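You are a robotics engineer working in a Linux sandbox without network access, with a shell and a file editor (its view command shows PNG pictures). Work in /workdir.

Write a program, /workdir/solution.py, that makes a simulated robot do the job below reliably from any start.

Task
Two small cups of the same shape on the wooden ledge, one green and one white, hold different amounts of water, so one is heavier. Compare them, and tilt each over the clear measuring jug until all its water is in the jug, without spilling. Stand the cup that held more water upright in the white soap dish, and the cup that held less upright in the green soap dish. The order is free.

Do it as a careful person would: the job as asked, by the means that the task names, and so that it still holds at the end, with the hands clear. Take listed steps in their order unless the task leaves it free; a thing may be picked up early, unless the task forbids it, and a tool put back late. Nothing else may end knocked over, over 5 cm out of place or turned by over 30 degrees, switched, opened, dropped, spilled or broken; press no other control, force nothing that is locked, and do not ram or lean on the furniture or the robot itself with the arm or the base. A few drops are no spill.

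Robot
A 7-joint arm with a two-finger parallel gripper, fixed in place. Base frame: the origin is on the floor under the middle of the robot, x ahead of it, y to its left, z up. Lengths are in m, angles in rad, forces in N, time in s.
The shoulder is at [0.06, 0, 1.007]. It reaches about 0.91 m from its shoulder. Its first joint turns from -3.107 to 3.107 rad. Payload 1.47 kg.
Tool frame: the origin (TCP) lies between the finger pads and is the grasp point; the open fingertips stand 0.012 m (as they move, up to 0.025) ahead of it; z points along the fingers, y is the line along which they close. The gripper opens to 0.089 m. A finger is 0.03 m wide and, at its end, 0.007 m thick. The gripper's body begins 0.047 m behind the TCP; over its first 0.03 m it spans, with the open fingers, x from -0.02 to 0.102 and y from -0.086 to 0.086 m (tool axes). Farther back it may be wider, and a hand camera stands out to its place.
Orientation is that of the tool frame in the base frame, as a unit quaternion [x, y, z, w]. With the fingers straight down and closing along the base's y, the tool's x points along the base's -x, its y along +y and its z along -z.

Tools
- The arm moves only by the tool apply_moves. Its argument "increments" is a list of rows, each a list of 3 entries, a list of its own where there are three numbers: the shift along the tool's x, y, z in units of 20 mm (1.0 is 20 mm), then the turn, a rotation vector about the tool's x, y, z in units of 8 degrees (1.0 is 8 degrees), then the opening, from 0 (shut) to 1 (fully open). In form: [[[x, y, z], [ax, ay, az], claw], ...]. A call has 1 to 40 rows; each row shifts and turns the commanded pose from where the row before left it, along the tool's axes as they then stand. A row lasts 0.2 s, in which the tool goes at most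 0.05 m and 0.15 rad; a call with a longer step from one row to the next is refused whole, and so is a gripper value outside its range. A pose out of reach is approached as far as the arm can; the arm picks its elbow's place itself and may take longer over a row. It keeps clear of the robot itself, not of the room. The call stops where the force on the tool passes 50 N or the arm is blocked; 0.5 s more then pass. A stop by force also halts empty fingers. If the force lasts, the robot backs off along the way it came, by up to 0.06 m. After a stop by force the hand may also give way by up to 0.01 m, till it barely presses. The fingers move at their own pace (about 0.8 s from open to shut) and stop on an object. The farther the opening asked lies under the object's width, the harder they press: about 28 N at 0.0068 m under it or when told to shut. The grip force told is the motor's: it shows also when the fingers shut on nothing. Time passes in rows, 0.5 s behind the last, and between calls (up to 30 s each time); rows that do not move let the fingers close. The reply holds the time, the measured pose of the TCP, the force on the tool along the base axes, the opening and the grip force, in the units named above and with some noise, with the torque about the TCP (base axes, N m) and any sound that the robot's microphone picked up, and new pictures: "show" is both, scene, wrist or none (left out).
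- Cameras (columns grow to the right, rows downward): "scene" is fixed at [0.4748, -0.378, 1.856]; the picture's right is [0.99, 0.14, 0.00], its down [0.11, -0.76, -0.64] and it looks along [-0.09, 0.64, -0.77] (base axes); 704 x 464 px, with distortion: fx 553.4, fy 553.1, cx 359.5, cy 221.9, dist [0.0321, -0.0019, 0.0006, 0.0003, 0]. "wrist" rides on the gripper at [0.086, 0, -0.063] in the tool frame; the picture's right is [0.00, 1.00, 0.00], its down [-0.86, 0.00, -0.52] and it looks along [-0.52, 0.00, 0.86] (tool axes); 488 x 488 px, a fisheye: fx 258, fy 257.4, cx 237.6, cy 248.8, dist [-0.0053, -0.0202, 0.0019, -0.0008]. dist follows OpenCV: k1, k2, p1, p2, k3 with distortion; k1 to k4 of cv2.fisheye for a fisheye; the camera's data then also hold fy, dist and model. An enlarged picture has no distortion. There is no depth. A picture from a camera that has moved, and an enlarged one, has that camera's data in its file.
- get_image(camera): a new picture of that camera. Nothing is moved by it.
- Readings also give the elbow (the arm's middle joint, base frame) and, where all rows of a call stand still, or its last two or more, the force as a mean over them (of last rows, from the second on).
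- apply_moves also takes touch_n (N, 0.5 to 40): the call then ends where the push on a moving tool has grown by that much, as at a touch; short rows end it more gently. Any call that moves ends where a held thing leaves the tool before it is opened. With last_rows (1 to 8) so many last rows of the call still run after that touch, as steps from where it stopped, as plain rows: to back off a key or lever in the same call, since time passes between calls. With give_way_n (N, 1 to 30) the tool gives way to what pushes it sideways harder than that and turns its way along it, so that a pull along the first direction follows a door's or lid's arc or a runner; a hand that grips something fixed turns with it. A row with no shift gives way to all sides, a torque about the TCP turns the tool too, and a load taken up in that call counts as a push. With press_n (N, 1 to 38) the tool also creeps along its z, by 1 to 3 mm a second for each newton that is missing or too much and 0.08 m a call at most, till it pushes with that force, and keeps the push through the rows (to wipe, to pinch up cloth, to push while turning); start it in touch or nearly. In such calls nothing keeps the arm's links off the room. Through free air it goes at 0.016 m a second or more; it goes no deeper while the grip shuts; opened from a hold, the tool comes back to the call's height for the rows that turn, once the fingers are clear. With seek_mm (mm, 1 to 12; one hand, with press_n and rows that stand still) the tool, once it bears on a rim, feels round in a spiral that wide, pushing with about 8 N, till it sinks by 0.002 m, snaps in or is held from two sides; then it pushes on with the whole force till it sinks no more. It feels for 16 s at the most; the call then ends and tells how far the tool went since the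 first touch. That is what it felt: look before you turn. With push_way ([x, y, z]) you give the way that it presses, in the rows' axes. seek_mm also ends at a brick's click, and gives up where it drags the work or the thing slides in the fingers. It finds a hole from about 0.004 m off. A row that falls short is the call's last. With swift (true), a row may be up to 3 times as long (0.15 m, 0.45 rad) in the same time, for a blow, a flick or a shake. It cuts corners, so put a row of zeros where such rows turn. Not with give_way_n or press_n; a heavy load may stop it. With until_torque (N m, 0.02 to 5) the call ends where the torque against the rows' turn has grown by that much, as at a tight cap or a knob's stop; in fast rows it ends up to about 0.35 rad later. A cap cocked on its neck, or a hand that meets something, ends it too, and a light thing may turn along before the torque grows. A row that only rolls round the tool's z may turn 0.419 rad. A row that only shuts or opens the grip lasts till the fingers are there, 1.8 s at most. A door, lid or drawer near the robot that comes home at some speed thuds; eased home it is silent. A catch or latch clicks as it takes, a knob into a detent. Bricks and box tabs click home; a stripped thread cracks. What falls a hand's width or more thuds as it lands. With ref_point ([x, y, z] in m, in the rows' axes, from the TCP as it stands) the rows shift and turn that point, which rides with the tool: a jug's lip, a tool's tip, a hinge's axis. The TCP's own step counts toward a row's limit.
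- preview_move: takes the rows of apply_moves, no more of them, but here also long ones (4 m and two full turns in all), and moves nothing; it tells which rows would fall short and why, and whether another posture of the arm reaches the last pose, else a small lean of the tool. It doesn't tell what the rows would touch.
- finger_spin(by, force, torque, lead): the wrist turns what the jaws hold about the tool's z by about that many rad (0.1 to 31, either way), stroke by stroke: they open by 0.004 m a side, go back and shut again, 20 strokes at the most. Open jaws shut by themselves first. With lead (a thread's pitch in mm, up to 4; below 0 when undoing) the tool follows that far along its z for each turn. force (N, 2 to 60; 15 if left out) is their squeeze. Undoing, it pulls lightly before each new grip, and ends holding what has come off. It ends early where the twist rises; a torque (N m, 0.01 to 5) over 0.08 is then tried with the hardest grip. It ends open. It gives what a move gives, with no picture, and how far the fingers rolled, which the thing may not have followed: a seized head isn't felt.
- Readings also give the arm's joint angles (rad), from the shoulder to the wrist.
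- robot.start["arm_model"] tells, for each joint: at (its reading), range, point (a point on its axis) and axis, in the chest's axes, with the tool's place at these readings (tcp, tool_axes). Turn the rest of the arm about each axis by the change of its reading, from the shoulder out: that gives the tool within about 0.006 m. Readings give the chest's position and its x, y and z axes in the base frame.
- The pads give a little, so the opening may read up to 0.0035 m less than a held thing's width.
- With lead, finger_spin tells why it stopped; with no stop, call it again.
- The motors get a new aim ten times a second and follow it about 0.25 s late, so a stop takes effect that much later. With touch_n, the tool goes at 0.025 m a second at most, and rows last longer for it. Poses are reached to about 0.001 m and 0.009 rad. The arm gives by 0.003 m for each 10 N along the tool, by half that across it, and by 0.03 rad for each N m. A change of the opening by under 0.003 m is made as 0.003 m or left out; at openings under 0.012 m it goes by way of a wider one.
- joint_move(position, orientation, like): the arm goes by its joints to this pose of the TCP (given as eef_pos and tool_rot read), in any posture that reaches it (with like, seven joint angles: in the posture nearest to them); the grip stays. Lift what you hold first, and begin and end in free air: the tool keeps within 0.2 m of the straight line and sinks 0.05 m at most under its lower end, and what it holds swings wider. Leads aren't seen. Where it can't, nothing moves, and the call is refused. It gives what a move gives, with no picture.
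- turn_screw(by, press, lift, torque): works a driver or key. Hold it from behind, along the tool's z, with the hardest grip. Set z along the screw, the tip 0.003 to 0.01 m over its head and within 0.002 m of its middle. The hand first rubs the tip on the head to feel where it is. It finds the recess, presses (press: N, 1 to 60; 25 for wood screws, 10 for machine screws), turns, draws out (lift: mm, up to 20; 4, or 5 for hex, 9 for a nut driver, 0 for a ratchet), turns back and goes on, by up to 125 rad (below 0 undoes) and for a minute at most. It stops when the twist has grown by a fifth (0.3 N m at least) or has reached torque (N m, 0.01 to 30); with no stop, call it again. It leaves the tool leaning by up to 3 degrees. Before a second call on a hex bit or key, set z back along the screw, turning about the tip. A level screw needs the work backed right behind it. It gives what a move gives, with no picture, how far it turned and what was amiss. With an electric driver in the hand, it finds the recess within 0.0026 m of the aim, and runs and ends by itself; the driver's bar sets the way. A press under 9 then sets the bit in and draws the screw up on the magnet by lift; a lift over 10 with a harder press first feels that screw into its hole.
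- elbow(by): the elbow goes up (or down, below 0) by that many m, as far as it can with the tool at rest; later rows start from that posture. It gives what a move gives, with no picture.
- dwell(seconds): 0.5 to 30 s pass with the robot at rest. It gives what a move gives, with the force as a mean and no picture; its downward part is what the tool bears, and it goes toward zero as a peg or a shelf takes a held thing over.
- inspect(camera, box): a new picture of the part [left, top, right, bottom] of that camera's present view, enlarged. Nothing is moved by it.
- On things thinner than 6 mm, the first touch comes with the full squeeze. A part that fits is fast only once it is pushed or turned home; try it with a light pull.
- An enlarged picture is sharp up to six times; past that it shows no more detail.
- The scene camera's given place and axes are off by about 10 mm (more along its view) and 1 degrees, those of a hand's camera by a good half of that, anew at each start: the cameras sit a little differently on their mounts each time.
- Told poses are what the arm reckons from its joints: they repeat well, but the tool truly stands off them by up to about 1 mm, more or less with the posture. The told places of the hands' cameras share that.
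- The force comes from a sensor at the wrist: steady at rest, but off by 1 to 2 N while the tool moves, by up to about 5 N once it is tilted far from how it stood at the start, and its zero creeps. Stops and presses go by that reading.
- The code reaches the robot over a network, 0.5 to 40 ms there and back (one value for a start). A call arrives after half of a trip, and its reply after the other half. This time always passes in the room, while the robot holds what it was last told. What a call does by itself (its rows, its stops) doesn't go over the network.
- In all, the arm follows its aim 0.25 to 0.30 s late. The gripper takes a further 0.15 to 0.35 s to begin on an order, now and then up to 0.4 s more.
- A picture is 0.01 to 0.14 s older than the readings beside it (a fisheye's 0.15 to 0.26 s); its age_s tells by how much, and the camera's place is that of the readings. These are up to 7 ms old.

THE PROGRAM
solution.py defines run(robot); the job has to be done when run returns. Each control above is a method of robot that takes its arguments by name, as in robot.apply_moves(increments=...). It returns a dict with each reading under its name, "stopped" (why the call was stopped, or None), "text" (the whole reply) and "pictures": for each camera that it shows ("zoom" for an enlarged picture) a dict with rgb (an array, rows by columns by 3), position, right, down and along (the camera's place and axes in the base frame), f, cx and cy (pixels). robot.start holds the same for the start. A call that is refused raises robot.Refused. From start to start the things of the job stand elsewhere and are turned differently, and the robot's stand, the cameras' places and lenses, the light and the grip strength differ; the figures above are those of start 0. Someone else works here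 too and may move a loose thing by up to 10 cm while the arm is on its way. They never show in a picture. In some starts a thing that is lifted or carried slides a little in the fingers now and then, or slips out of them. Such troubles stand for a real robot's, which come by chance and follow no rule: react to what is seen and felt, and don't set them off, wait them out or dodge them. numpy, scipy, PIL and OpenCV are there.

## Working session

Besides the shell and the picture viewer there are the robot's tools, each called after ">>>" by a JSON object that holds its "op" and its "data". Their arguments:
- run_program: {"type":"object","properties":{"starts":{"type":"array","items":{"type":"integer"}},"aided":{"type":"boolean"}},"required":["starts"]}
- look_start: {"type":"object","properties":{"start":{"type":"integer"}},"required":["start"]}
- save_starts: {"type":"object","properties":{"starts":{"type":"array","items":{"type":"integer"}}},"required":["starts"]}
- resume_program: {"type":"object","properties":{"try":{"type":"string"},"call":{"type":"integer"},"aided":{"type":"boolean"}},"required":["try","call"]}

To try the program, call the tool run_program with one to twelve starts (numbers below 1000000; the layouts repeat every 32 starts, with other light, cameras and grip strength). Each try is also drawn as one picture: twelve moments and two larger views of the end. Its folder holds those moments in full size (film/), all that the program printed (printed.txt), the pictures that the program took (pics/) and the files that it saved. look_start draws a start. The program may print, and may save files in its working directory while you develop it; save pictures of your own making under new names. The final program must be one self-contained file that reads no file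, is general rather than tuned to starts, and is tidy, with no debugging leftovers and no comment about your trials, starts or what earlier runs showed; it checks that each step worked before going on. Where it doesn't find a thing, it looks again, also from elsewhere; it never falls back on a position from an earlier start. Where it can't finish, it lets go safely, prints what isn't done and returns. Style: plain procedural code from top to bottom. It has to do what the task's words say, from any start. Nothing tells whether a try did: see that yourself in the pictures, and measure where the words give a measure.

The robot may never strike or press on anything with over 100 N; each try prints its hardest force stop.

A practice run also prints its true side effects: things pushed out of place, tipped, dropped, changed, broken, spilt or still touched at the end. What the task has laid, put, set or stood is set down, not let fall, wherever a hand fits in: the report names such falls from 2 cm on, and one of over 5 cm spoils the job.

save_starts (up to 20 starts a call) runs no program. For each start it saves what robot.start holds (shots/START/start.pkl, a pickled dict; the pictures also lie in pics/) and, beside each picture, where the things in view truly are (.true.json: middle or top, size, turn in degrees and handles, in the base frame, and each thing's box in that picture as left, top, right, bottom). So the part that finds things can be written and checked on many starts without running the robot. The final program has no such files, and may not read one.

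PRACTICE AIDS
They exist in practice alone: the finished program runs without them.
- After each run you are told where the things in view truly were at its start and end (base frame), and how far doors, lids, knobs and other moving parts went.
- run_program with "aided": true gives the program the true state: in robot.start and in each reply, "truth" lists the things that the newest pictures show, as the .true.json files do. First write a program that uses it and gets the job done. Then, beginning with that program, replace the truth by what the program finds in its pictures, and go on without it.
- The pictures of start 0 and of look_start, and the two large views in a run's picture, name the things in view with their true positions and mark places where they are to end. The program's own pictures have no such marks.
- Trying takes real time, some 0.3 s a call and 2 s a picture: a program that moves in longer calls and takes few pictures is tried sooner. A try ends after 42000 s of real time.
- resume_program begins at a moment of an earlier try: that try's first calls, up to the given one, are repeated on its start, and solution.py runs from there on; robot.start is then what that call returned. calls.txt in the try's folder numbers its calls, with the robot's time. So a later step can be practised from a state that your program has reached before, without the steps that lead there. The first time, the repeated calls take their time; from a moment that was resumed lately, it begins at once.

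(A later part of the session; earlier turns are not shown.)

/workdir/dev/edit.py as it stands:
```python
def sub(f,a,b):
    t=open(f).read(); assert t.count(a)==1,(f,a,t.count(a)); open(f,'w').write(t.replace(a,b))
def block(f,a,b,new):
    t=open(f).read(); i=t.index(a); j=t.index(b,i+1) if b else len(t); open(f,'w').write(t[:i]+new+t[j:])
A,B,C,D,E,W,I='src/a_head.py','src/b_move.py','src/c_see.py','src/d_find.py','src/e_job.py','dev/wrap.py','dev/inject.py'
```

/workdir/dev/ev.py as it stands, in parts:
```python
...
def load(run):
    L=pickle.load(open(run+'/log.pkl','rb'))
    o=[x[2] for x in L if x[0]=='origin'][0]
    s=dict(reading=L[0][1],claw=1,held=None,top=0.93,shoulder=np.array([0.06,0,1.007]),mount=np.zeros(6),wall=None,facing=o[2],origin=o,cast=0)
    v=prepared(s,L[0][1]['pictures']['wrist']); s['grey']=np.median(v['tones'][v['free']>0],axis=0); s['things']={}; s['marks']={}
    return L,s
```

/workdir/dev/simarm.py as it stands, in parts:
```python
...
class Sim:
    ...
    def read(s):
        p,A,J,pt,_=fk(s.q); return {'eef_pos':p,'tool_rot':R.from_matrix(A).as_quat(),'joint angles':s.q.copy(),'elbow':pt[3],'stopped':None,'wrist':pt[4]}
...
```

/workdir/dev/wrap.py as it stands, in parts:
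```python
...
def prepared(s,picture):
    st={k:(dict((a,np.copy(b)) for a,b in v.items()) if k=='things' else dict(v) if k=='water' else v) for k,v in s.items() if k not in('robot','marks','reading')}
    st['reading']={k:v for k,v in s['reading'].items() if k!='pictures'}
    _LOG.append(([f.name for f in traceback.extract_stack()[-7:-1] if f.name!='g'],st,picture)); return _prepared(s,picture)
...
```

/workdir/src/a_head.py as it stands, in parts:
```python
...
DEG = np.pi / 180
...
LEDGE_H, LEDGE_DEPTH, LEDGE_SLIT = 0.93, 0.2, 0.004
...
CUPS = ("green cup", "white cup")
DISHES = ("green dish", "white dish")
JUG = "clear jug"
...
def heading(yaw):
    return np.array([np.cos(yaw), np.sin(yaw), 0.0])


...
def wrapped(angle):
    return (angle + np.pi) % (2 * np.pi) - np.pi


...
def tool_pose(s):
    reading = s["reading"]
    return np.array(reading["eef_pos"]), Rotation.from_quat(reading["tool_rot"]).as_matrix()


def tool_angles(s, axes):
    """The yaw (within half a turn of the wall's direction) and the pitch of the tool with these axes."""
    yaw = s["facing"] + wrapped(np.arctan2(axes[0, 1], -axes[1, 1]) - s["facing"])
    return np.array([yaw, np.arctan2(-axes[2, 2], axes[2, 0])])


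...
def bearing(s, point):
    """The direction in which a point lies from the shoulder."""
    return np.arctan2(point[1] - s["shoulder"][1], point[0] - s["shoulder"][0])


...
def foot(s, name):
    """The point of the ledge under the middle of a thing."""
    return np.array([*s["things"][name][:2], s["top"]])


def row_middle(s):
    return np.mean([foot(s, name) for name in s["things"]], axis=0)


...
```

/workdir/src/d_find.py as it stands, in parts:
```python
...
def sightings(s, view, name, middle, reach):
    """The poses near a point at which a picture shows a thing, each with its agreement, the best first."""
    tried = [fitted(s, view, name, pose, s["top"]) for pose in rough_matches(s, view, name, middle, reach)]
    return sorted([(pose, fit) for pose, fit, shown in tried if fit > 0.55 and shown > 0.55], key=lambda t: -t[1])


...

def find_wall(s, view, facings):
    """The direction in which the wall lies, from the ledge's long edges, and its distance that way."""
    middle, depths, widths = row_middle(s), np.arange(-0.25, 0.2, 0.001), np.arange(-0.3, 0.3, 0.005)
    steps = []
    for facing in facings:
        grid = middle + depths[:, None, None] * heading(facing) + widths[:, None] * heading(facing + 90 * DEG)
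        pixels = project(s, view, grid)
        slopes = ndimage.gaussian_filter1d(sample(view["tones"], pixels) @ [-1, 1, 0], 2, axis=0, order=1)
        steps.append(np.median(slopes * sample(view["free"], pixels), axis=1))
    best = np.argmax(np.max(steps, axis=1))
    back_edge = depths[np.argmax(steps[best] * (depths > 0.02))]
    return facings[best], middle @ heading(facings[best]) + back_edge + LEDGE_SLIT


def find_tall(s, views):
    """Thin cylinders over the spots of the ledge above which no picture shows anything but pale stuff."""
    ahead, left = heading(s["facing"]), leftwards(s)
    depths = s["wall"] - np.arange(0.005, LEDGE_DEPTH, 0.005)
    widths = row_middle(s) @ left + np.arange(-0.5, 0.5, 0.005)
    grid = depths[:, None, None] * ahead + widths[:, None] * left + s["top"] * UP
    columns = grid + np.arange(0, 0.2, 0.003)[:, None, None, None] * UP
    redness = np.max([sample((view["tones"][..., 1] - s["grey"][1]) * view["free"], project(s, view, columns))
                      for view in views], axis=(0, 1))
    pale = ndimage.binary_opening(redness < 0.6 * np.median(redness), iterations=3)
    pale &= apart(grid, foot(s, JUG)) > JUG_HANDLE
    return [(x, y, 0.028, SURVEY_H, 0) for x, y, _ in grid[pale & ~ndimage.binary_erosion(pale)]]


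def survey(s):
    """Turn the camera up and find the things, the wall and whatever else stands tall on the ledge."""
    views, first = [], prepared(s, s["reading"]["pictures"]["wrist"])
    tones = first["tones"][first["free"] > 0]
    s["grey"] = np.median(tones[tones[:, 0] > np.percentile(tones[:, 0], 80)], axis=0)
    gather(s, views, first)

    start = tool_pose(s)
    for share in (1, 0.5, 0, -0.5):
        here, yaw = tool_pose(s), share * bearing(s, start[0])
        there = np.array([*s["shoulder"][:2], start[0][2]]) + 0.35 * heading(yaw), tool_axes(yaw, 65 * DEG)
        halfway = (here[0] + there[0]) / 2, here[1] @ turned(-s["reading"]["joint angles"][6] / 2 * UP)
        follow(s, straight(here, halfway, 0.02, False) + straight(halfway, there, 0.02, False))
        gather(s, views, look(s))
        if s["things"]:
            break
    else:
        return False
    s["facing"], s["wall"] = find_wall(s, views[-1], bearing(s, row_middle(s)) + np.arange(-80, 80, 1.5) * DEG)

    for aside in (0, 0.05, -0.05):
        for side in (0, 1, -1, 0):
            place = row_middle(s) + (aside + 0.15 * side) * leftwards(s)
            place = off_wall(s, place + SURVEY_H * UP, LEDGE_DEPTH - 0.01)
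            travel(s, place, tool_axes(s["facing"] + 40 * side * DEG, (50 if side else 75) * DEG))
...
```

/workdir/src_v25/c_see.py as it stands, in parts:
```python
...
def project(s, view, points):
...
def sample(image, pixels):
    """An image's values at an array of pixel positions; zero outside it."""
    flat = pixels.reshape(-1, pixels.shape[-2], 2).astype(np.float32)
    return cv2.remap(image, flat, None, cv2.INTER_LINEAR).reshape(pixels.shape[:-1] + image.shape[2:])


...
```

>>> {"op": "run_program", "data": {"starts": [47,135,143,146,162,168]}}

```text
start 47: the program ran to its end; ended at 458 s after 237 calls; force stops 0; side effects: none; picture: runs/034_start47/film.png
truly, at the start (base frame, m): candle cup middle [0.664, 0.278, 0.956], turned -169.0 degrees; measuring jug middle [0.513, 0.348, 1.002], turned 47.0 degrees; soap dish middle [0.746, 0.17, 0.941], turned 71.0 degrees; candle cup middle [0.465, 0.496, 0.956], turned 92.0 degrees; soap dish middle [0.303, 0.515, 0.941], turned -169.0 degrees; toilet roll middle [0.186, 0.602, 1.172], turned -25.0 degrees; toilet roll middle [0.189, 0.629, 1.075], turned 25.0 degrees; white hand towel middle [-0.022, 0.721, 1.317], its own corners [[-0.066, 0.668, 1.156], [-0.047, 0.676, 0.986], [-0.074, 0.799, 1.305], [-0.016, 0.721, 1.695]], 10% lying open
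truly, at the end (base frame, m): candle cup middle [0.747, 0.17, 0.96], turned -170.0 degrees; measuring jug middle [0.513, 0.348, 1.002], turned 47.0 degrees; soap dish middle [0.746, 0.17, 0.941], turned 71.0 degrees; candle cup middle [0.304, 0.515, 0.96], turned 111.0 degrees; soap dish middle [0.303, 0.515, 0.941], turned -169.0 degrees; toilet roll middle [0.186, 0.602, 1.172], turned -25.0 degrees; toilet roll middle [0.189, 0.629, 1.075], turned 25.0 degrees; air freshener can middle [0.278, 0.675, 1.075], turned 105.0 degrees; toilet roll middle [0.176, 0.634, 0.978], turned -15.0 degrees; tall pillar candle middle [0.196, 0.749, 1.025], turned 45.0 degrees
green cup: 24 mm of water, white cup: 16 mm of water
The green cup is no longer in the fingers.
The green cup is emptied into the jug and stands in the white dish.
The white cup is emptied into the jug and stands in the green dish.

start 135: the program ran to its end; ended at 373 s after 196 calls; force stops 0; side effects: none; picture: runs/034_start135/film.png
truly, at the start (base frame, m): candle cup middle [0.605, 0.191, 0.956], turned -93.0 degrees; measuring jug middle [0.457, 0.247, 1.002], turned 67.0 degrees; soap dish middle [0.639, 0.06, 0.941], turned 68.0 degrees; candle cup middle [0.304, 0.361, 0.956], turned -6.0 degrees; soap dish middle [0.274, 0.483, 0.941], turned -150.0 degrees; toilet roll middle [0.117, 0.529, 1.172], turned -25.0 degrees; toilet roll middle [0.12, 0.556, 1.075], turned 25.0 degrees; air freshener can middle [0.209, 0.602, 1.075], turned 105.0 degrees
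truly, at the end (base frame, m): candle cup middle [0.639, 0.06, 0.96], turned -151.0 degrees; measuring jug middle [0.457, 0.247, 1.002], turned 67.0 degrees; soap dish middle [0.639, 0.06, 0.941], turned 68.0 degrees; candle cup middle [0.274, 0.483, 0.96], turned 19.0 degrees; soap dish middle [0.274, 0.483, 0.941], turned -150.0 degrees; toilet roll middle [0.117, 0.529, 1.172], turned -25.0 degrees; air freshener can middle [0.209, 0.602, 1.075], turned 105.0 degrees; toilet roll middle [0.12, 0.556, 1.075], turned 25.0 degrees; toilet roll middle [0.108, 0.561, 0.978], turned -15.0 degrees; tall pillar candle middle [0.127, 0.676, 1.025], turned 45.0 degrees
green cup: 28 mm of water, white cup: 16 mm of water
The green cup is emptied into the jug and stands in the white dish.
The white cup is emptied into the jug and stands in the green dish.

start 143: the program ran to its end; ended at 268 s after 137 calls; force stops 2, the hardest at 100 N; side effects: none; picture: runs/034_start143/film.png
truly, at the start (base frame, m): candle cup middle [0.664, 0.278, 0.956], turned -169.0 degrees; measuring jug middle [0.513, 0.348, 1.002], turned 47.0 degrees; soap dish middle [0.746, 0.17, 0.941], turned 71.0 degrees; candle cup middle [0.465, 0.496, 0.956], turned 92.0 degrees; soap dish middle [0.303, 0.515, 0.941], turned -169.0 degrees
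truly, at the end (base frame, m): candle cup middle [0.664, 0.278, 0.956], turned -169.0 degrees; measuring jug middle [0.547, 0.331, 1.002], turned 55.0 degrees; soap dish middle [0.746, 0.17, 0.941], turned 71.0 degrees; candle cup middle [0.465, 0.496, 0.956], turned 92.0 degrees; soap dish middle [0.303, 0.515, 0.941], turned -169.0 degrees
Nothing is done: the water in the cups could not be compared.

start 146: the program ran to its end; ended at 345 s after 177 calls; force stops 0; side effects: none; picture: runs/034_start146/film.png
truly, at the start (base frame, m): candle cup middle [0.491, 0.143, 0.956], turned -105.0 degrees; measuring jug middle [0.428, 0.293, 1.002], turned -154.0 degrees; soap dish middle [0.608, 0.099, 0.941], turned 45.0 degrees; candle cup middle [0.311, 0.417, 0.956], turned -72.0 degrees; soap dish middle [0.202, 0.455, 0.941], turned -137.0 degrees; toilet roll middle [0.091, 0.555, 1.172], turned -25.0 degrees; toilet roll middle [0.094, 0.582, 1.075], turned 25.0 degrees; white hand towel middle [-0.128, 0.685, 1.317], its own corners [[-0.172, 0.633, 1.156], [-0.153, 0.641, 0.986], [-0.18, 0.764, 1.305], [-0.122, 0.685, 1.695]], 10% lying open; air freshener can middle [0.183, 0.629, 1.075], turned 105.0 degrees; toilet roll middle [0.081, 0.588, 0.978], turned -15.0 degrees
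truly, at the end (base frame, m): candle cup middle [0.608, 0.094, 0.96], turned -114.0 degrees; measuring jug middle [0.428, 0.293, 1.002], turned -154.0 degrees; soap dish middle [0.609, 0.097, 0.941], turned 46.0 degrees; candle cup middle [0.203, 0.451, 0.96], turned 6.0 degrees; soap dish middle [0.202, 0.455, 0.941], turned -137.0 degrees; toilet roll middle [0.091, 0.555, 1.172], turned -25.0 degrees; toilet roll middle [0.094, 0.582, 1.075], turned 25.0 degrees; air freshener can middle [0.183, 0.629, 1.075], turned 105.0 degrees; toilet roll middle [0.081, 0.588, 0.978], turned -15.0 degrees; tall pillar candle middle [0.101, 0.702, 1.025], turned 45.0 degrees
green cup: 24 mm of water, white cup: 14 mm of water
The green cup is emptied into the jug and stands in the white dish.
The white cup is emptied into the jug and stands in the green dish.

start 162: the program ran to its end; ended at 372 s after 192 calls; force stops 0; side effects: none; picture: runs/034_start162/film.png
truly, at the start (base frame, m): candle cup middle [0.506, 0.079, 0.956], turned 31.0 degrees; measuring jug middle [0.422, 0.195, 1.002], turned 31.0 degrees; soap dish middle [0.595, 0.041, 0.941], turned 45.0 degrees; candle cup middle [0.301, 0.259, 0.956], turned -134.0 degrees; soap dish middle [0.252, 0.458, 0.941], turned -73.0 degrees; toilet roll middle [0.079, 0.497, 1.172], turned -25.0 degrees; toilet roll middle [0.081, 0.524, 1.075], turned 25.0 degrees; air freshener can middle [0.171, 0.571, 1.075], turned 105.0 degrees; toilet roll middle [0.069, 0.53, 0.978], turned -15.0 degrees
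truly, at the end (base frame, m): candle cup middle [0.597, 0.04, 0.96], turned 33.0 degrees; measuring jug middle [0.419, 0.225, 1.002], turned 31.0 degrees; soap dish middle [0.595, 0.041, 0.941], turned 45.0 degrees; candle cup middle [0.251, 0.457, 0.96], turned -72.0 degrees; soap dish middle [0.252, 0.458, 0.941], turned -73.0 degrees; toilet roll middle [0.079, 0.497, 1.172], turned -25.0 degrees; air freshener can middle [0.171, 0.571, 1.075], turned 105.0 degrees; toilet roll middle [0.081, 0.524, 1.075], turned 25.0 degrees; toilet roll middle [0.069, 0.53, 0.978], turned -15.0 degrees; tall pillar candle middle [0.089, 0.644, 1.025], turned 45.0 degrees
green cup: 27 mm of water, white cup: 15 mm of water
The green cup is emptied into the jug and stands in the white dish.
The white cup is emptied into the jug and stands in the green dish.

start 168: the program ran to its end; ended at 342 s after 174 calls; force stops 0; side effects: none; picture: runs/034_start168/film.png
truly, at the start (base frame, m): candle cup middle [0.364, -0.346, 0.956], turned -102.0 degrees; measuring jug middle [0.476, -0.252, 1.002], turned -46.0 degrees; soap dish middle [0.276, -0.431, 0.941], turned -45.0 degrees; candle cup middle [0.624, -0.196, 0.956], turned -55.0 degrees; soap dish middle [0.653, -0.027, 0.941], turned 74.0 degrees
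truly, at the end (base frame, m): candle cup middle [0.274, -0.431, 0.96], turned -145.0 degrees; measuring jug middle [0.476, -0.252, 1.002], turned -46.0 degrees; soap dish middle [0.276, -0.431, 0.941], turned -45.0 degrees; candle cup middle [0.651, -0.029, 0.96], turned -8.0 degrees; soap dish middle [0.653, -0.027, 0.941], turned 74.0 degrees; toilet roll middle [0.732, 0.086, 1.172], turned -115.0 degrees; toilet roll middle [0.759, 0.083, 1.075], turned -65.0 degrees; air freshener can middle [0.805, -0.006, 1.075], turned 15.0 degrees; toilet roll middle [0.764, 0.096, 0.978], turned -105.0 degrees; tall pillar candle middle [0.879, 0.076, 1.025], turned -45.0 degrees
green cup: 24 mm of water, white cup: 16 mm of water
The green cup is emptied into the jug and stands in the white dish.
The white cup is emptied into the jug and stands in the green dish.
```

```bash
cd /workdir && cut -c1-220 runs/034_start143/out.txt | head -90
```

```text
 > survey () t 0.0
   RAISE_ELBOW [0.405, 0.468, 0.361, 0.475, -0.031, 1.969, -0.497] -> [0.405, 0.466, 0.361, 0.478, -0.03, 1.969, -0.497] None 
   SHORT 26.8 [-17.9 -73.5   4.4]  0.0768 [-0.5, 0.0, -0.3] [0.428, 0.499, 0.363, 0.421, -0.042, 1.991, -0.506]
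   RAISE_ELBOW [0.428, 0.499, 0.363, 0.421, -0.042, 1.991, -0.506] -> [0.428, 0.501, 0.363, 0.419, -0.042, 1.991, -0.506] None 
   SHORT 28.4 [-17.8 -72.6   3.3]  0.0768 [-0.3, -0.1, -0.4] [0.429, 0.504, 0.363, 0.415, -0.042, 1.993, -0.513]
   RAISE_ELBOW [0.429, 0.504, 0.363, 0.415, -0.042, 1.993, -0.513] -> [0.429, 0.504, 0.363, 0.415, -0.042, 1.993, -0.513] None 
   SHORT 48.4 [-42.5  -0.9   3. ] stopped in row 5: the force on the tool passed its limit at 70 N (the readings are from af 0.0784 [-3.8, -3.2, 2.2] 
   SHORT 53.4 [18.6  0.2 -4.2]  0.0768 [-0.5, 0.3, -0.4] [0.391, 0.658, 0.281, 0.332, 0.166, 1.714, -0.579]
   RAISE_ELBOW [0.391, 0.658, 0.281, 0.332, 0.166, 1.714, -0.579] -> [0.396, 0.67, 0.279, 0.309, 0.164, 1.723, -0.578] None 
   SHORT 55.5 [70.5 -0.5 -2.9]  0.0768 [-0.6, 0.4, -0.2] [0.363, 0.595, 0.298, 0.45, 0.175, 1.667, -0.592]
   RAISE_ELBOW [0.363, 0.595, 0.298, 0.45, 0.175, 1.667, -0.592] -> [0.361, 0.595, 0.297, 0.45, 0.175, 1.667, -0.592] None 
   SHORT 57.3 [66.6 -0.8 -2. ]  0.0768 [-0.4, 0.4, -0.7] [0.382, 0.62, 0.291, 0.394, 0.157, 1.705, -0.604]
   RAISE_ELBOW [0.382, 0.62, 0.291, 0.394, 0.157, 1.705, -0.604] -> [0.382, 0.62, 0.291, 0.394, 0.159, 1.703, -0.604] None 
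   SHORT 85.2 [-11.9  -9.5  24.6] stopped in row 6: the force on the tool passed its limit at 100 N (the readings are from a 0.078 [-4.4, -3.3, -3.1] 
   SHORT 90.5 [11.7 -1.1 -0.1]  0.0768 [-0.7, 0.9, 0.0] [0.401, 0.627, 0.227, 0.344, 0.195, 1.7, -0.553]
   RAISE_ELBOW [0.401, 0.627, 0.227, 0.344, 0.195, 1.7, -0.553] -> [0.393, 0.6, 0.23, 0.393, 0.199, 1.681, -0.559] None 
   SHORT 92.5 [76.7 -6.9 11.6]  0.0768 [-0.3, 0.5, -0.3] [0.407, 0.639, 0.236, 0.318, 0.182, 1.721, -0.559]
   RAISE_ELBOW [0.407, 0.639, 0.236, 0.318, 0.182, 1.721, -0.559] -> [0.375, 0.562, 0.258, 0.463, 0.185, 1.656, -0.569] None 
   SHORT 94.6 [73.  -7.4  9.3]  0.0768 [-0.4, 0.2, -0.3] [0.333, 0.52, 0.332, 0.548, 0.155, 1.627, -0.569]
   RAISE_ELBOW [0.333, 0.52, 0.332, 0.548, 0.155, 1.627, -0.569] -> [0.333, 0.52, 0.33, 0.546, 0.155, 1.627, -0.569] None 
   < find (clear jug) True (clear jug)[0.504 0.338 0.82 ]
 < survey  True mount [  1.    0.1   4.1   2.5   2.1 -10.7] top 0.9290 wall 0.481 facing 81.3
 > hover_over (green cup) t 104.3
   < freest_yaw ([0.303 0.517 0.975],0.7854,0.86,green cup) (1.419,-0.09783) yaw 0 room -0.0978
   < freest_yaw ([0.748 0.171 0.975],0.7854,0.86,green cup) (0.2848,0.1007) yaw -65 room 0.1007
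   < freest_yaw ([0.668 0.279 0.975],0.7854,0.86,green cup) (1.157,0.03371) yaw -15 room 0.0337
   < freest_yaw ([0.668 0.279 0.961],0.7854,0.86,green cup) (0.9829,0.02426) yaw -25 room 0.0243
   < jug_gone ({}) False 
   < jug_gone ({}) False 
   < still_there ({},green cup) True ([0.664 0.277 0.   ],0.8107,1.0)
   < fit_cup ({},[0.668 0.279 0.982]) ([0.665 0.277 0.984],,0.7238) 
   < water_depth ({},[0.665 0.277 0.984],) 0.023 
 < hover_over  True mount [  1.1  -0.2   4.8  -0.3   1.6 -10.1] top 0.9306 wall 0.481 facing 81.3
 > hover_over (white cup) t 116.3
   < freest_yaw ([0.304 0.515 0.977],0.7854,0.86,white cup) (1.419,0.01515) yaw 0 room 0.0151
   < freest_yaw ([0.746 0.169 0.977],0.7854,0.86,white cup) (0.6338,0.03828) yaw -45 room 0.0383
   < freest_yaw ([0.467 0.498 0.977],0.7854,0.86,white cup) (1.07,-0.0003144) yaw -20 room -0.0003
   > slide_jug ([ 0.035 -0.005 -0.   ]) t 120.4
     < find (clear jug) True (clear jug)[0.504 0.337 0.81 ]
     < jug_gone ({}) False 
     < set_claw (0) None [0.0072, 27.6, [-0.1, 0.1, -0.2]]
     SHORT 137.7 [-15.9   0.3  -0.2] stopped in row 8: the force on the tool changed by as much as was asked; the commanded pos 0.0072 [-2.7, -2.9, -0.1] 
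     < set_claw (0.35) None [0.0312, 0.1, [-0.4, 0.2, -0.3]]
     < find (clear jug) True (clear jug)[0.527 0.335 0.737]
   < slide_jug  True 
   < freest_yaw ([0.467 0.498 0.977],0.7854,0.86,white cup) (1.245,0.003338) yaw -10 room 0.0033
   > slide_jug ([ 0.035 -0.005 -0.   ]) t 149.5
     < find (clear jug) True (clear jug)[0.527 0.335 0.737]
     < jug_gone ({}) False 
     < set_claw (0) None [0.0076, 28.2, [-5.6, -3.6, 0.2]]
     SHORT 164.5 [-17.4  -0.8   0.9] stopped in row 8: the force on the tool changed by as much as was asked; the commanded pos 0.008 [-5.7, -4.3, 0.8] 
     < set_claw (0.35) None [0.0312, 0.0, [-0.4, 0.1, -0.5]]
     < find (clear jug) True (clear jug)[0.54  0.318 0.96 ]
   < slide_jug  True 
   < freest_yaw ([0.467 0.498 0.977],0.7854,0.86,white cup) (1.245,0.006565) yaw -10 room 0.0066
   < freest_yaw ([0.467 0.498 0.963],0.7854,0.86,white cup) (1.245,0.006565) yaw -10 room 0.0066
   < jug_gone ({}) False 
   SHORT 186.3 [ -3.  -14.9  67.8] stopped in row 15: the force on the tool changed by as much as was asked; the commanded po 0.0768 [-1.6, -0.1, 0.5] 
   < find (white cup) True (white cup)[0.466 0.496 0.   ]
   < find (clear jug) True (clear jug)[0.54  0.318 0.96 ]
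   < freest_yaw ([0.304 0.515 0.977],0.7854,0.86,white cup) (1.419,0.01515) yaw 0 room 0.0151
   < freest_yaw ([0.746 0.169 0.977],0.7854,0.86,white cup) (0.6338,0.03828) yaw -45 room 0.0383
   < freest_yaw ([0.466 0.496 0.977],0.7854,0.86,white cup) (1.245,0.008994) yaw -10 room 0.0090
   < freest_yaw ([0.466 0.496 0.963],0.7854,0.86,white cup) (1.245,0.008994) yaw -10 room 0.0090
   SHORT 204.4 [ -2.3 -14.9  63.7] stopped in row 16: the force on the tool changed by as much as was asked; the commanded po 0.0768 [-2.8, -1.2, -0.2] 
   < find (white cup) True (white cup)[0.465 0.496 0.   ]
   < find (clear jug) True (clear jug)[0.54  0.319 0.949]
   < freest_yaw ([0.304 0.515 0.977],0.7854,0.86,white cup) (1.419,0.01515) yaw 0 room 0.0151
   < freest_yaw ([0.746 0.169 0.977],0.7854,0.86,white cup) (0.6338,0.03828) yaw -45 room 0.0383
   < freest_yaw ([0.465 0.496 0.977],0.7854,0.86,white cup) (1.245,0.00904) yaw -10 room 0.0090
   < freest_yaw ([0.465 0.496 0.963],0.7854,0.86,white cup) (1.245,0.00904) yaw -10 room 0.0090
   SHORT 222.4 [ -1.3 -14.8  65.3] stopped in row 15: the force on the tool changed by as much as was asked; the commanded po 0.0768 [-1.5, -0.8, 0.0] 
   < find (white cup) True (white cup)[0.466 0.496 0.   ]
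   < find (clear jug) True (clear jug)[0.54  0.319 0.96 ]
   < freest_yaw ([0.304 0.515 0.977],0.7854,0.86,white cup) (1.419,0.01515) yaw 0 room 0.0151
   < freest_yaw ([0.746 0.169 0.977],0.7854,0.86,white cup) (0.6338,0.03828) yaw -45 room 0.0383
   < freest_yaw ([0.466 0.496 0.977],0.7854,0.86,white cup) (1.245,0.008698) yaw -10 room 0.0087
   < freest_yaw ([0.466 0.496 0.963],0.7854,0.86,white cup) (1.245,0.008698) yaw -10 room 0.0087
   SHORT 240.4 [ -2.8 -14.5  63.8] stopped in row 16: the force on the tool changed by as much as was asked; the commanded po 0.0768 [-2.2, -1.6, -1.4] 
   < find (white cup) True (white cup)[0.465 0.496 0.   ]
   < find (clear jug) True (clear jug)[0.54  0.319 0.96 ]
   < freest_yaw ([0.304 0.515 0.977],0.7854,0.86,white cup) (1.419,0.01515) yaw 0 room 0.0151
   < freest_yaw ([0.746 0.169 0.977],0.7854,0.86,white cup) (0.6338,0.03828) yaw -45 room 0.0383
   < freest_yaw ([0.465 0.496 0.977],0.7854,0.86,white cup) (1.245,0.008903) yaw -10 room 0.0089
   < freest_yaw ([0.465 0.496 0.963],0.7854,0.86,white cup) (1.245,0.008903) yaw -10 room 0.0089
   SHORT 258.3 [ -2.1 -14.5  65.5] stopped in row 16: the force on the tool changed by as much as was asked; the commanded po 0.0768 [-1.4, -0.8, 1.0] 
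   < find (white cup) True (white cup)[0.466 0.496 0.   ]
   < find (clear jug) True (clear jug)[0.54  0.319 0.96 ]
 < hover_over  False mount [  1.1  -0.2   4.8  -0.3   1.6 -10.1] top 0.9306 wall 0.593 facing 81.3
 cpu 39.631067804
```

View /workdir/runs/034_start143/film.png

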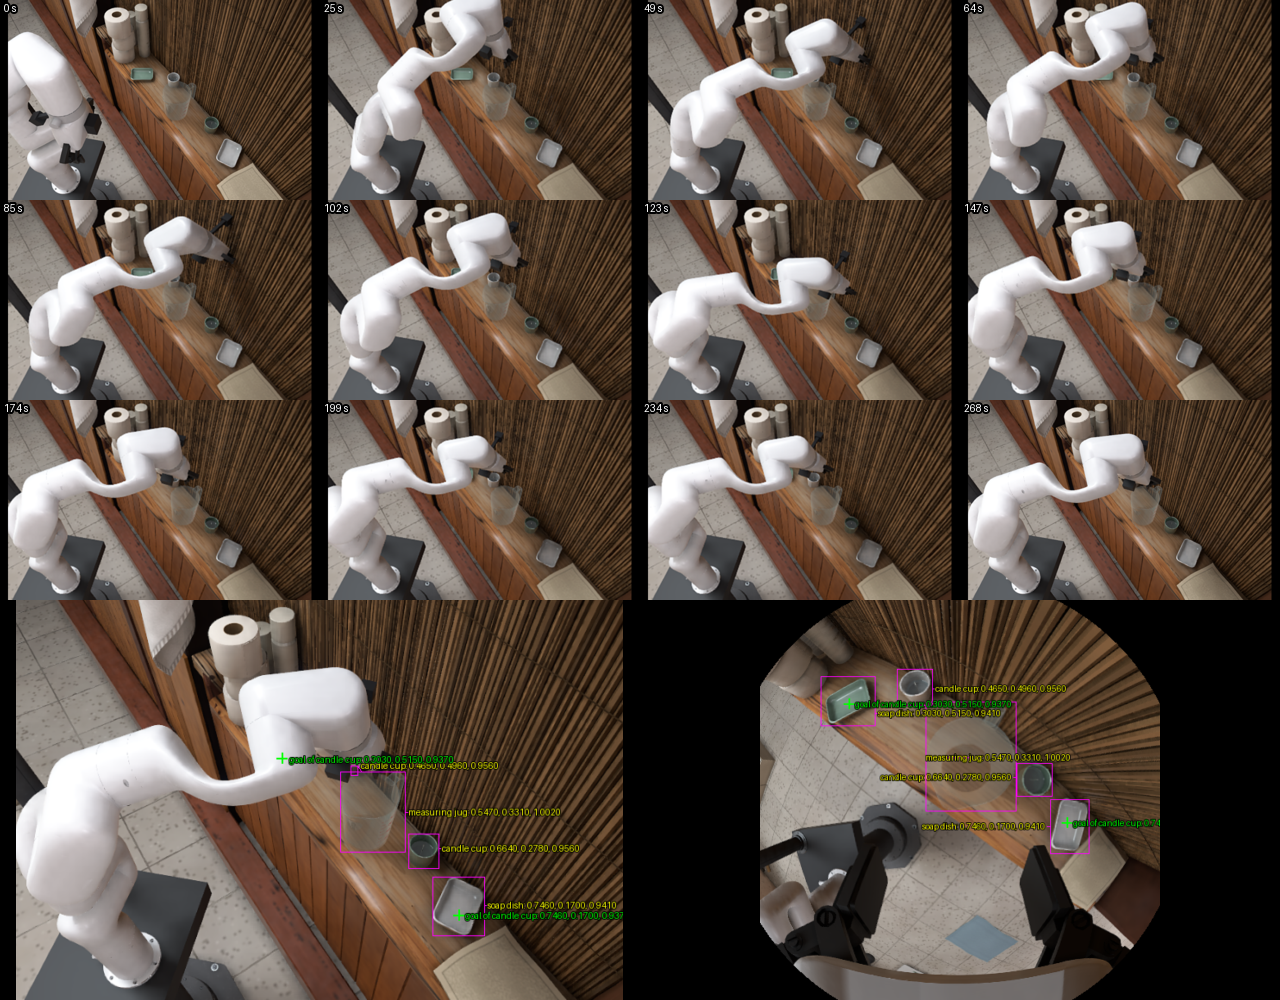

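```bash
cd /workdir && cat > dev/m7.py <<'E'
import pickle,glob,sys
exec(''.join(open(f).read() for f in sorted(glob.glob('src/*.py'))))
np.set_printoptions(precision=3,suppress=True,linewidth=200)
L=pickle.load(open('runs/034_start143/log.pkl','rb'))
ims=[]
for who,s,pic in L[:4]:
    print(who,s['reading']['time'],s['reading']['eef_pos'],s['things'],s['facing']/DEG,s['wall']); ims.append(pic['rgb'])
s=dict(L[1][1]); 
for i in (0,1):
    st=dict(L[i][1],grey=s['grey']); v=prepared(st,L[i][2])
    for n in CUPS+DISHES: print(i,n,sightings(st,v,n,v['position'],0.6))
cv2.imwrite('dev/m7.png',np.hstack(ims)[...,::-1])
E
python3 dev/m7.py
```

```text
['_run_code', '<module>', 'run', 'run', 'survey'] 0.0 [0.3161, -0.0506, 1.3265] {} 0.0 None
['<module>', 'run', 'run', 'survey', 'look'] 13.8 [0.4033, -0.0688, 1.3271] {} 0.0 None
['<module>', 'run', 'run', 'survey', 'look'] 30.0 [0.4925, 0.3204, 1.2933] {'white cup': array([0.472, 0.506, 0.   ]), 'green dish': array([0.309, 0.524, 0.168]), 'white dish': array([0.752, 0.171, 1.229])} 84.56569917114305 0.6295960771259883
['<module>', 'run', 'run', 'survey', 'look'] 39.3 [0.359, 0.36, 1.2901] {'white cup': array([0.471, 0.498, 0.   ]), 'green dish': array([0.308, 0.518, 0.157]), 'white dish': array([0.749, 0.167, 1.229])} 90.06569917114305 0.5495936681812541
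0 green cup []
0 white cup [(array([0.475, 0.505, 0.   ]), np.float64(0.7704486142963175))]
0 green dish [(array([0.308, 0.523, 0.192]), np.float64(0.8436075456208483))]
0 white dish [(array([0.755, 0.168, 1.197]), np.float64(0.8483470770959866)), (array([0.488, 0.516, 1.232]), np.float64(0.6150637295045661))]
1 green cup [(array([0.673, 0.283, 0.   ]), np.float64(0.774142046076959))]
1 white cup [(array([0.472, 0.506, 0.   ]), np.float64(0.5900668551645226))]
1 green dish [(array([0.309, 0.524, 0.168]), np.float64(0.8339075006811428))]
1 white dish [(array([0.752, 0.171, 1.229]), np.float64(0.8717861533658255))]
```

View /workdir/dev/m7.png

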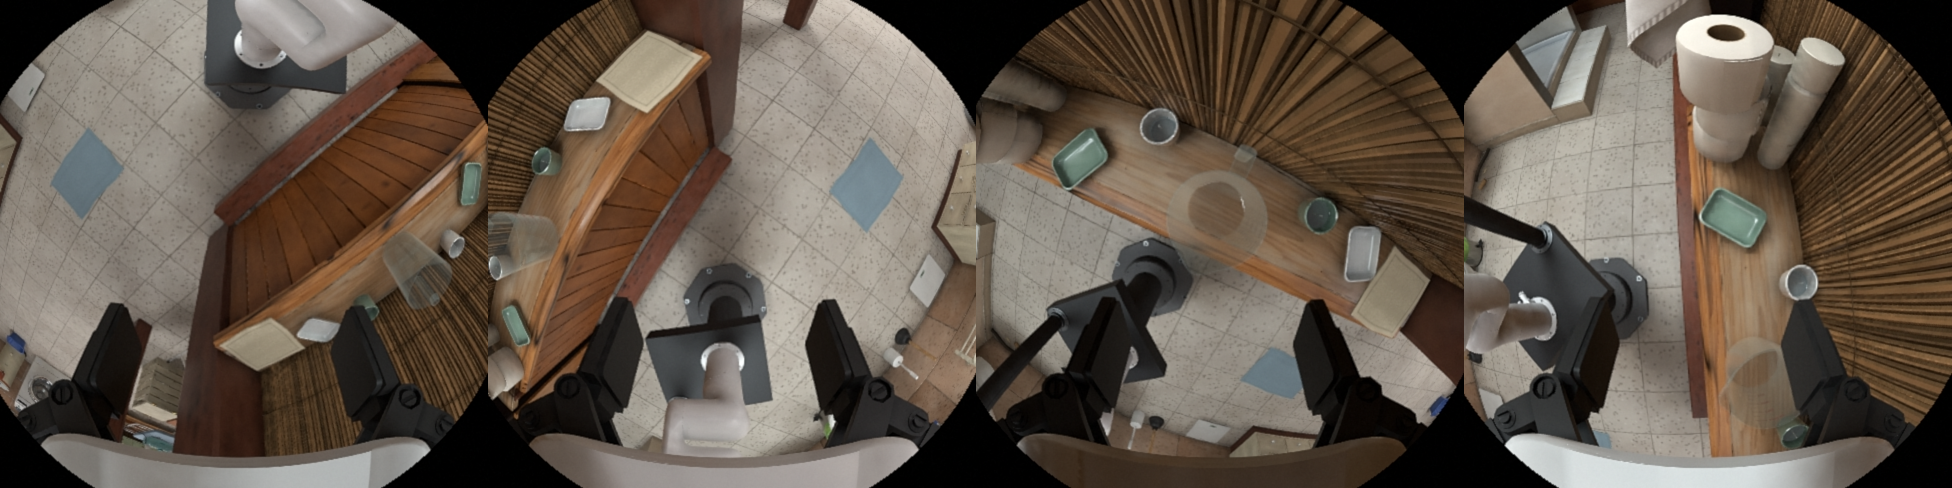

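```bash
cd /workdir && cat > dev/m8.py <<'E'
import pickle,glob,sys
out=[]
for d in sorted(glob.glob('runs/0*_start*')):
    try: L=pickle.load(open(d+'/log.pkl','rb'))
    except Exception: continue
    S=[(s,p) for who,s,p in L if 'survey' in who and 'find' not in who] if len(L[0])==3 else []
    if len(S)>=6 and 'facing' in L[-1][1]:
        end=[s for who,s,p in L if 'survey' not in who] or [L[-1][1]]
        out.append((d,S[:6],end[0]))
pickle.dump(out,open('dev/surveys.pkl','wb')); print(len(out),[d[5:] for d,_,_ in out[:3]])
E
python3 dev/m8.py; ls -la dev/surveys.pkl
cat > dev/m9.py <<'E'
import pickle,glob,sys
exec(''.join(open(f).read() for f in sorted(glob.glob('src/*.py'))))
def scores(s,view,facings,erode):
    middle, depths, widths = row_middle(s), np.arange(-0.25, 0.2, 0.001), np.arange(-0.3, 0.3, 0.005)
    steps=[]; free=view['free']
    if erode: free=cv2.erode(free,None,iterations=3,borderValue=0,borderType=cv2.BORDER_CONSTANT)
    for facing in facings:
        grid = middle + depths[:, None, None] * heading(facing) + widths[:, None] * heading(facing + 90 * DEG)
        pixels = project(s, view, grid)
        slopes = ndimage.gaussian_filter1d(sample(view["tones"], pixels) @ [-1, 1, 0], 2, axis=0, order=1)
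        steps.append(np.median(slopes * sample(free, pixels), axis=1))
    return np.array(steps),depths
for d,S,end in pickle.load(open('dev/surveys.pkl','rb')):
    true=np.round(end['facing']/(45*DEG))*45*DEG if '034_start143' not in d else 45*DEG
    s=dict(S[1][0],things=S[2][0]['things']); v=prepared(s,S[1][1])
    if not s['things']: print(d,'none'); continue
    F=bearing(s,row_middle(s))+np.arange(-80,80,1.5)*DEG; near=abs(F-true)<6*DEG
    o=[]
    for e in (0,1):
        st,dp=scores(s,v,F,e); m=st.max(1); b=m.argmax()
        o.append('%4.0f ratio %.2f edge %.3f'%((F[b]-true)/DEG,m[~near].max()/m[near].max(),dp[st[b].argmax()]))
    print(d[5:],len(s['things']),'off %4.0f'%(wrapped(bearing(s,row_middle(s))-tool_angles(s,tool_pose(s)[1])[0])/DEG),' | '.join(o),'wall err %.3f'%((S[2][0]['wall']-row_middle(s)@heading(S[2][0]['facing']))-(end['wall']-row_middle(s)@heading(end['facing']))))
E
python3 dev/m9.py
```

```text
78 ['013_start0', '013_start12', '013_start15']
-rw-r--r-- 1 agent agent 336079166 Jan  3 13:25 dev/surveys.pkl
013_start0 4 off  -19    1 ratio 0.19 edge -0.109 |    1 ratio 0.19 edge -0.109 wall err -0.005
013_start12 4 off   27    1 ratio 0.44 edge -0.203 |    1 ratio 0.45 edge -0.203 wall err -0.003
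013_start15 2 off  -32   -1 ratio 0.26 edge -0.215 |   -1 ratio 0.26 edge -0.215 wall err 0.009
013_start2 4 off   34    1 ratio 0.18 edge -0.153 |    1 ratio 0.18 edge -0.153 wall err 0.006
013_start3 3 off   39    0 ratio 0.37 edge -0.210 |    0 ratio 0.41 edge -0.211 wall err 0.010
013_start5 4 off  -41    0 ratio 0.25 edge -0.198 |    0 ratio 0.25 edge -0.198 wall err 0.013
013_start6 3 off  -41    9 ratio 1.27 edge -0.154 |    9 ratio 1.19 edge -0.153 wall err -0.004
013_start7 4 off    0   -0 ratio 0.17 edge -0.125 |   -0 ratio 0.17 edge -0.125 wall err 0.005
014_start1 4 off   42    0 ratio 0.23 edge -0.199 |    0 ratio 0.23 edge -0.199 wall err -0.015
014_start10 4 off   19   -0 ratio 0.15 edge -0.123 |   -0 ratio 0.16 edge -0.123 wall err -0.002
014_start11 3 off   43   -0 ratio 0.50 edge -0.204 |   -0 ratio 0.57 edge 0.093 wall err 0.007
014_start13 4 off   49    1 ratio 0.76 edge -0.218 |  -83 ratio 1.13 edge 0.181 wall err -0.001
014_start14 4 off   40   -1 ratio 0.35 edge -0.177 |   -1 ratio 0.37 edge -0.177 wall err 0.004
014_start16 4 off   18   -1 ratio 0.36 edge -0.156 |   -1 ratio 0.36 edge -0.156 wall err -0.004
014_start17 3 off  -21    0 ratio 0.26 edge -0.144 |    0 ratio 0.26 edge -0.144 wall err 0.006
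014_start18 4 off  -20   -0 ratio 0.19 edge -0.098 |   -0 ratio 0.19 edge -0.098 wall err 0.008
014_start19 4 off  -12    0 ratio 0.20 edge -0.092 |    0 ratio 0.20 edge -0.092 wall err -0.002
014_start4 4 off  -24    1 ratio 0.23 edge -0.106 |    1 ratio 0.23 edge -0.106 wall err 0.001
014_start9 4 off  -24   -0 ratio 0.19 edge -0.126 |   -0 ratio 0.19 edge -0.126 wall err 0.004
015_start37 4 off   21    0 ratio 0.19 edge -0.135 |    0 ratio 0.19 edge -0.135 wall err -0.004
015_start39 3 off   57   -0 ratio 0.61 edge 0.111 |   -0 ratio 0.61 edge 0.111 wall err 0.011
015_start41 4 off   25    0 ratio 0.20 edge -0.159 |    0 ratio 0.21 edge -0.159 wall err -0.006
015_start47 2 off  -23    1 ratio 0.16 edge -0.246 |    1 ratio 0.16 edge -0.246 wall err 0.014
016_start37 4 off   21    0 ratio 0.19 edge -0.136 |    0 ratio 0.19 edge -0.136 wall err -0.004
016_start39 3 off   57   -0 ratio 0.62 edge 0.110 |   -0 ratio 0.52 edge 0.110 wall err 0.010
017_start39 4 off    7    0 ratio 0.17 edge -0.130 |    0 ratio 0.17 edge -0.130 wall err 0.007
018_start37 4 off   -2    1 ratio 0.16 edge -0.144 |    1 ratio 0.16 edge -0.144 wall err -0.003
019_start32 4 off    4   -0 ratio 0.17 edge -0.120 |   -0 ratio 0.17 edge -0.120 wall err -0.009
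019_start40 3 off   23   -0 ratio 0.30 edge -0.147 |   -0 ratio 0.30 edge -0.147 wall err 0.000
019_start41 4 off   25    0 ratio 0.19 edge 0.095 |    0 ratio 0.19 edge 0.095 wall err -0.007
019_start49 4 off   22   -1 ratio 0.23 edge -0.150 |   -1 ratio 0.23 edge -0.150 wall err 0.008
021_start34 4 off   -2    1 ratio 0.14 edge -0.082 |    1 ratio 0.14 edge -0.082 wall err 0.005
021_start37 4 off   21    0 ratio 0.19 edge -0.135 |    0 ratio 0.19 edge -0.135 wall err -0.005
021_start44 3 off  -20   -0 ratio 0.25 edge -0.149 |   -0 ratio 0.25 edge -0.149 wall err 0.004
021_start46 4 off  -18   -0 ratio 0.18 edge -0.144 |   -0 ratio 0.18 edge -0.144 wall err -0.003
021_start47 2 off  -22    1 ratio 0.16 edge -0.245 |    1 ratio 0.16 edge -0.245 wall err 0.013
022_start64 4 off    5   -0 ratio 0.19 edge -0.117 |   -0 ratio 0.19 edge -0.117 wall err -0.010
022_start65 4 off   -4    0 ratio 0.17 edge -0.104 |    0 ratio 0.17 edge -0.104 wall err 0.001
022_start67 4 off  -42   -0 ratio 0.21 edge -0.099 |   -0 ratio 0.21 edge -0.099 wall err 0.010
022_start70 4 off  -31   -0 ratio 0.20 edge -0.137 |   -0 ratio 0.20 edge -0.137 wall err -0.005
022_start72 3 off  -47   -0 ratio 0.57 edge 0.111 |   -0 ratio 0.57 edge 0.111 wall err -0.016
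022_start74 4 off   24    1 ratio 0.16 edge -0.141 |    1 ratio 0.16 edge -0.141 wall err -0.008
022_start75 2 off  -16   -1 ratio 0.20 edge -0.126 |   -1 ratio 0.20 edge -0.126 wall err -0.007
022_start76 4 off  -11    2 ratio 0.20 edge -0.132 |    2 ratio 0.20 edge -0.132 wall err 0.001
022_start77 3 off  -25   -0 ratio 0.21 edge -0.127 |   -0 ratio 0.21 edge -0.127 wall err 0.002
022_start78 4 off   -6    1 ratio 0.18 edge -0.139 |    1 ratio 0.18 edge -0.139 wall err -0.006
022_start79 3 off  -21    0 ratio 0.31 edge -0.238 |    0 ratio 0.31 edge -0.238 wall err 0.019
022_start83 4 off   38    1 ratio 0.31 edge -0.195 |    1 ratio 0.31 edge -0.195 wall err -0.011
023_start108 4 off    1    0 ratio 0.14 edge -0.150 |    0 ratio 0.14 edge -0.150 wall err 0.005
023_start110 4 off  -23   -0 ratio 0.30 edge -0.148 |   -0 ratio 0.30 edge -0.148 wall err -0.002
023_start112 4 off   -9    1 ratio 0.15 edge -0.134 |    1 ratio 0.15 edge -0.134 wall err 0.012
023_start47 2 off  -23    1 ratio 0.14 edge -0.246 |    1 ratio 0.14 edge -0.246 wall err 0.013
023_start66 2 off   31    0 ratio 0.28 edge -0.204 |    0 ratio 0.28 edge -0.204 wall err 0.002
023_start69 4 off  -12   -1 ratio 0.15 edge -0.169 |   -1 ratio 0.15 edge -0.169 wall err 0.017
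024_start104 4 off  -39   -0 ratio 0.19 edge -0.219 |   -0 ratio 0.20 edge -0.219 wall err 0.004
024_start105 4 off   13    1 ratio 0.14 edge -0.134 |    1 ratio 0.15 edge 0.095 wall err -0.010
024_start111 2 off  -22   -0 ratio 0.20 edge -0.238 |   -0 ratio 0.20 edge -0.238 wall err -0.006
024_start114 4 off  -11    1 ratio 0.24 edge -0.084 |    1 ratio 0.24 edge -0.084 wall err -0.002
024_start98 4 off  -24    0 ratio 0.11 edge -0.086 |    0 ratio 0.11 edge -0.086 wall err 0.005
024_start99 3 off  -25   -0 ratio 0.17 edge -0.102 |   -0 ratio 0.17 edge -0.102 wall err 0.001
025_start130 3 off  -22    1 ratio 0.14 edge -0.082 |    1 ratio 0.14 edge -0.082 wall err 0.001
025_start132 3 off  -31   -0 ratio 0.27 edge -0.138 |   -0 ratio 0.27 edge -0.138 wall err 0.005
025_start133 3 off   20   -1 ratio 0.39 edge -0.170 |   -1 ratio 0.39 edge -0.170 wall err 0.006
025_start134 4 off   26    1 ratio 0.12 edge -0.178 |    1 ratio 0.12 edge -0.178 wall err 0.006
025_start135 4 off  -31    1 ratio 0.39 edge -0.132 |    1 ratio 0.39 edge -0.132 wall err -0.005
025_start136 3 off   29    0 ratio 0.28 edge -0.157 |    0 ratio 0.28 edge -0.157 wall err 0.006
025_start137 4 off   31   -1 ratio 0.30 edge -0.176 |   -1 ratio 0.30 edge -0.176 wall err 0.002
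025_start142 4 off  -26   -1 ratio 0.29 edge -0.160 |   -1 ratio 0.29 edge -0.160 wall err 0.004
025_start143 3 off   53   -1 ratio 0.97 edge 0.074 |   -1 ratio 0.68 edge 0.074 wall err 0.012
025_start144 4 off   32    0 ratio 0.16 edge -0.189 |    0 ratio 0.16 edge -0.189 wall err -0.010
025_start145 3 off  -38    0 ratio 0.54 edge 0.086 |    0 ratio 0.51 edge 0.086 wall err 0.003
025_start146 3 off  -39    1 ratio 0.19 edge -0.095 |    1 ratio 0.19 edge -0.095 wall err -0.001
034_start135 4 off  -31    1 ratio 0.40 edge -0.131 |    1 ratio 0.40 edge -0.131 wall err -0.004
034_start143 3 off   53   40 ratio 1.06 edge 0.179 |   -1 ratio 0.61 edge -0.119 wall err 0.175
034_start146 3 off  -39   -0 ratio 0.20 edge -0.155 |    1 ratio 0.23 edge -0.096 wall err -0.005
034_start162 2 off   -8    0 ratio 0.13 edge -0.092 |    0 ratio 0.13 edge -0.092 wall err 0.002
034_start168 4 off  -13   -1 ratio 0.17 edge -0.150 |   -1 ratio 0.17 edge -0.150 wall err 0.008
034_start47 2 off  -22    1 ratio 0.15 edge -0.190 |    1 ratio 0.15 edge -0.190 wall err 0.013
```

```bash
cd /workdir && python3 - <<'E'
import sys; sys.path.insert(0,'/workdir/dev')
from edit import *
block(D,'def find_wall(','def find_tall(','''def find_wall(s, view, facings):
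    """The direction and distance of the wall, from those long edges that have the things between them."""
    middle, depths, widths = row_middle(s), np.arange(-0.25, 0.2, 0.001), np.arange(-0.3, 0.3, 0.005)
    free, tried = cv2.erode(view["free"], None, iterations=3, borderValue=0), []
    for facing in facings:
        grid = middle + depths[:, None, None] * heading(facing) + widths[:, None] * heading(facing + 90 * DEG)
        pixels = project(s, view, grid)
        slopes = ndimage.gaussian_filter1d(sample(view["tones"], pixels) @ [-1, 1, 0], 2, axis=0, order=1)
        steps = np.median(slopes * sample(free, pixels), axis=1)
        row = [(foot(s, name) - middle) @ heading(facing) for name in s["things"]]
        behind = (depths > max(row)) & (depths < min(row) + LEDGE_DEPTH)
        back_edge = depths[behind][np.argmax(steps[behind])] if behind.any() else 0.0
        tried.append((behind.any(), steps.max(), facing, middle @ heading(facing) + back_edge + LEDGE_SLIT))
    return max(tried)[2:]


''')
sub(D,'''    for share in (1, 0.5, 0, -0.5):
        here, yaw = tool_pose(s), share * bearing(s, start[0])
''','''    for share in (1, 0.5, 0, -0.5, -1):
        here, yaw = tool_pose(s), bearing(s, row_middle(s)) if s["things"] else share * bearing(s, start[0])
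''')
sub(D,'''        if s["things"]:
            break
''','''        if s["things"] and abs(bearing(s, row_middle(s)) - yaw) < 25 * DEG:
            break
''')
E
cat > dev/m10.py <<'E'
import pickle,glob,sys
exec(''.join(open(f).read() for f in sorted(glob.glob('src/*.py'))))
R=[]
for d,S,end in pickle.load(open('dev/surveys.pkl','rb')):
    if '034_start143' in d: end=dict(end,facing=45*DEG,wall=0.718)
    s=dict(S[1][0],things=S[2][0]['things']); v=prepared(s,S[1][1])
    f,w=find_wall(s,v,bearing(s,row_middle(s))+np.arange(-80,80,1.5)*DEG); m=row_middle(s)
    r=[wrapped(bearing(s,m)-tool_angles(s,tool_pose(s)[1])[0])/DEG,(f-end['facing'])/DEG,1000*(w-m@heading(f)-end['wall']+m@heading(end['facing']))]
    s=dict(end,reading=S[5][0]['reading'],things={k:v for k,v in end['things'].items() if k!=JUG}); v=prepared(s,S[5][1])
    f,w=find_wall(s,v,f+np.arange(-15,15,.25)*DEG); m=row_middle(s)
    r+=[(f-end['facing'])/DEG,1000*(w-m@heading(f)-end['wall']+m@heading(end['facing'])),end['wall']-end['shoulder']@heading(f)]
    R.append(r)
    if abs(r[1])>3 or abs(r[2])>20 or abs(r[3])>.5 or abs(r[4])>3: print(d,np.round(r,1))
print(np.percentile(R,[0,50,100],axis=0).round(2))
E
python3 dev/m10.py
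```

```text
runs/013_start6 [-41.2   9.   -4.    0.    0.    0.6]
runs/034_start143 [52.7 -0.9  3.2  0.3 -5.4  0.7]
[[-47.01  -1.5  -16.37  -0.25  -5.39   0.52]
 [ -8.34   0.     1.75   0.     0.     0.57]
 [ 56.84   9.    18.58   0.32   0.86   0.68]]
```

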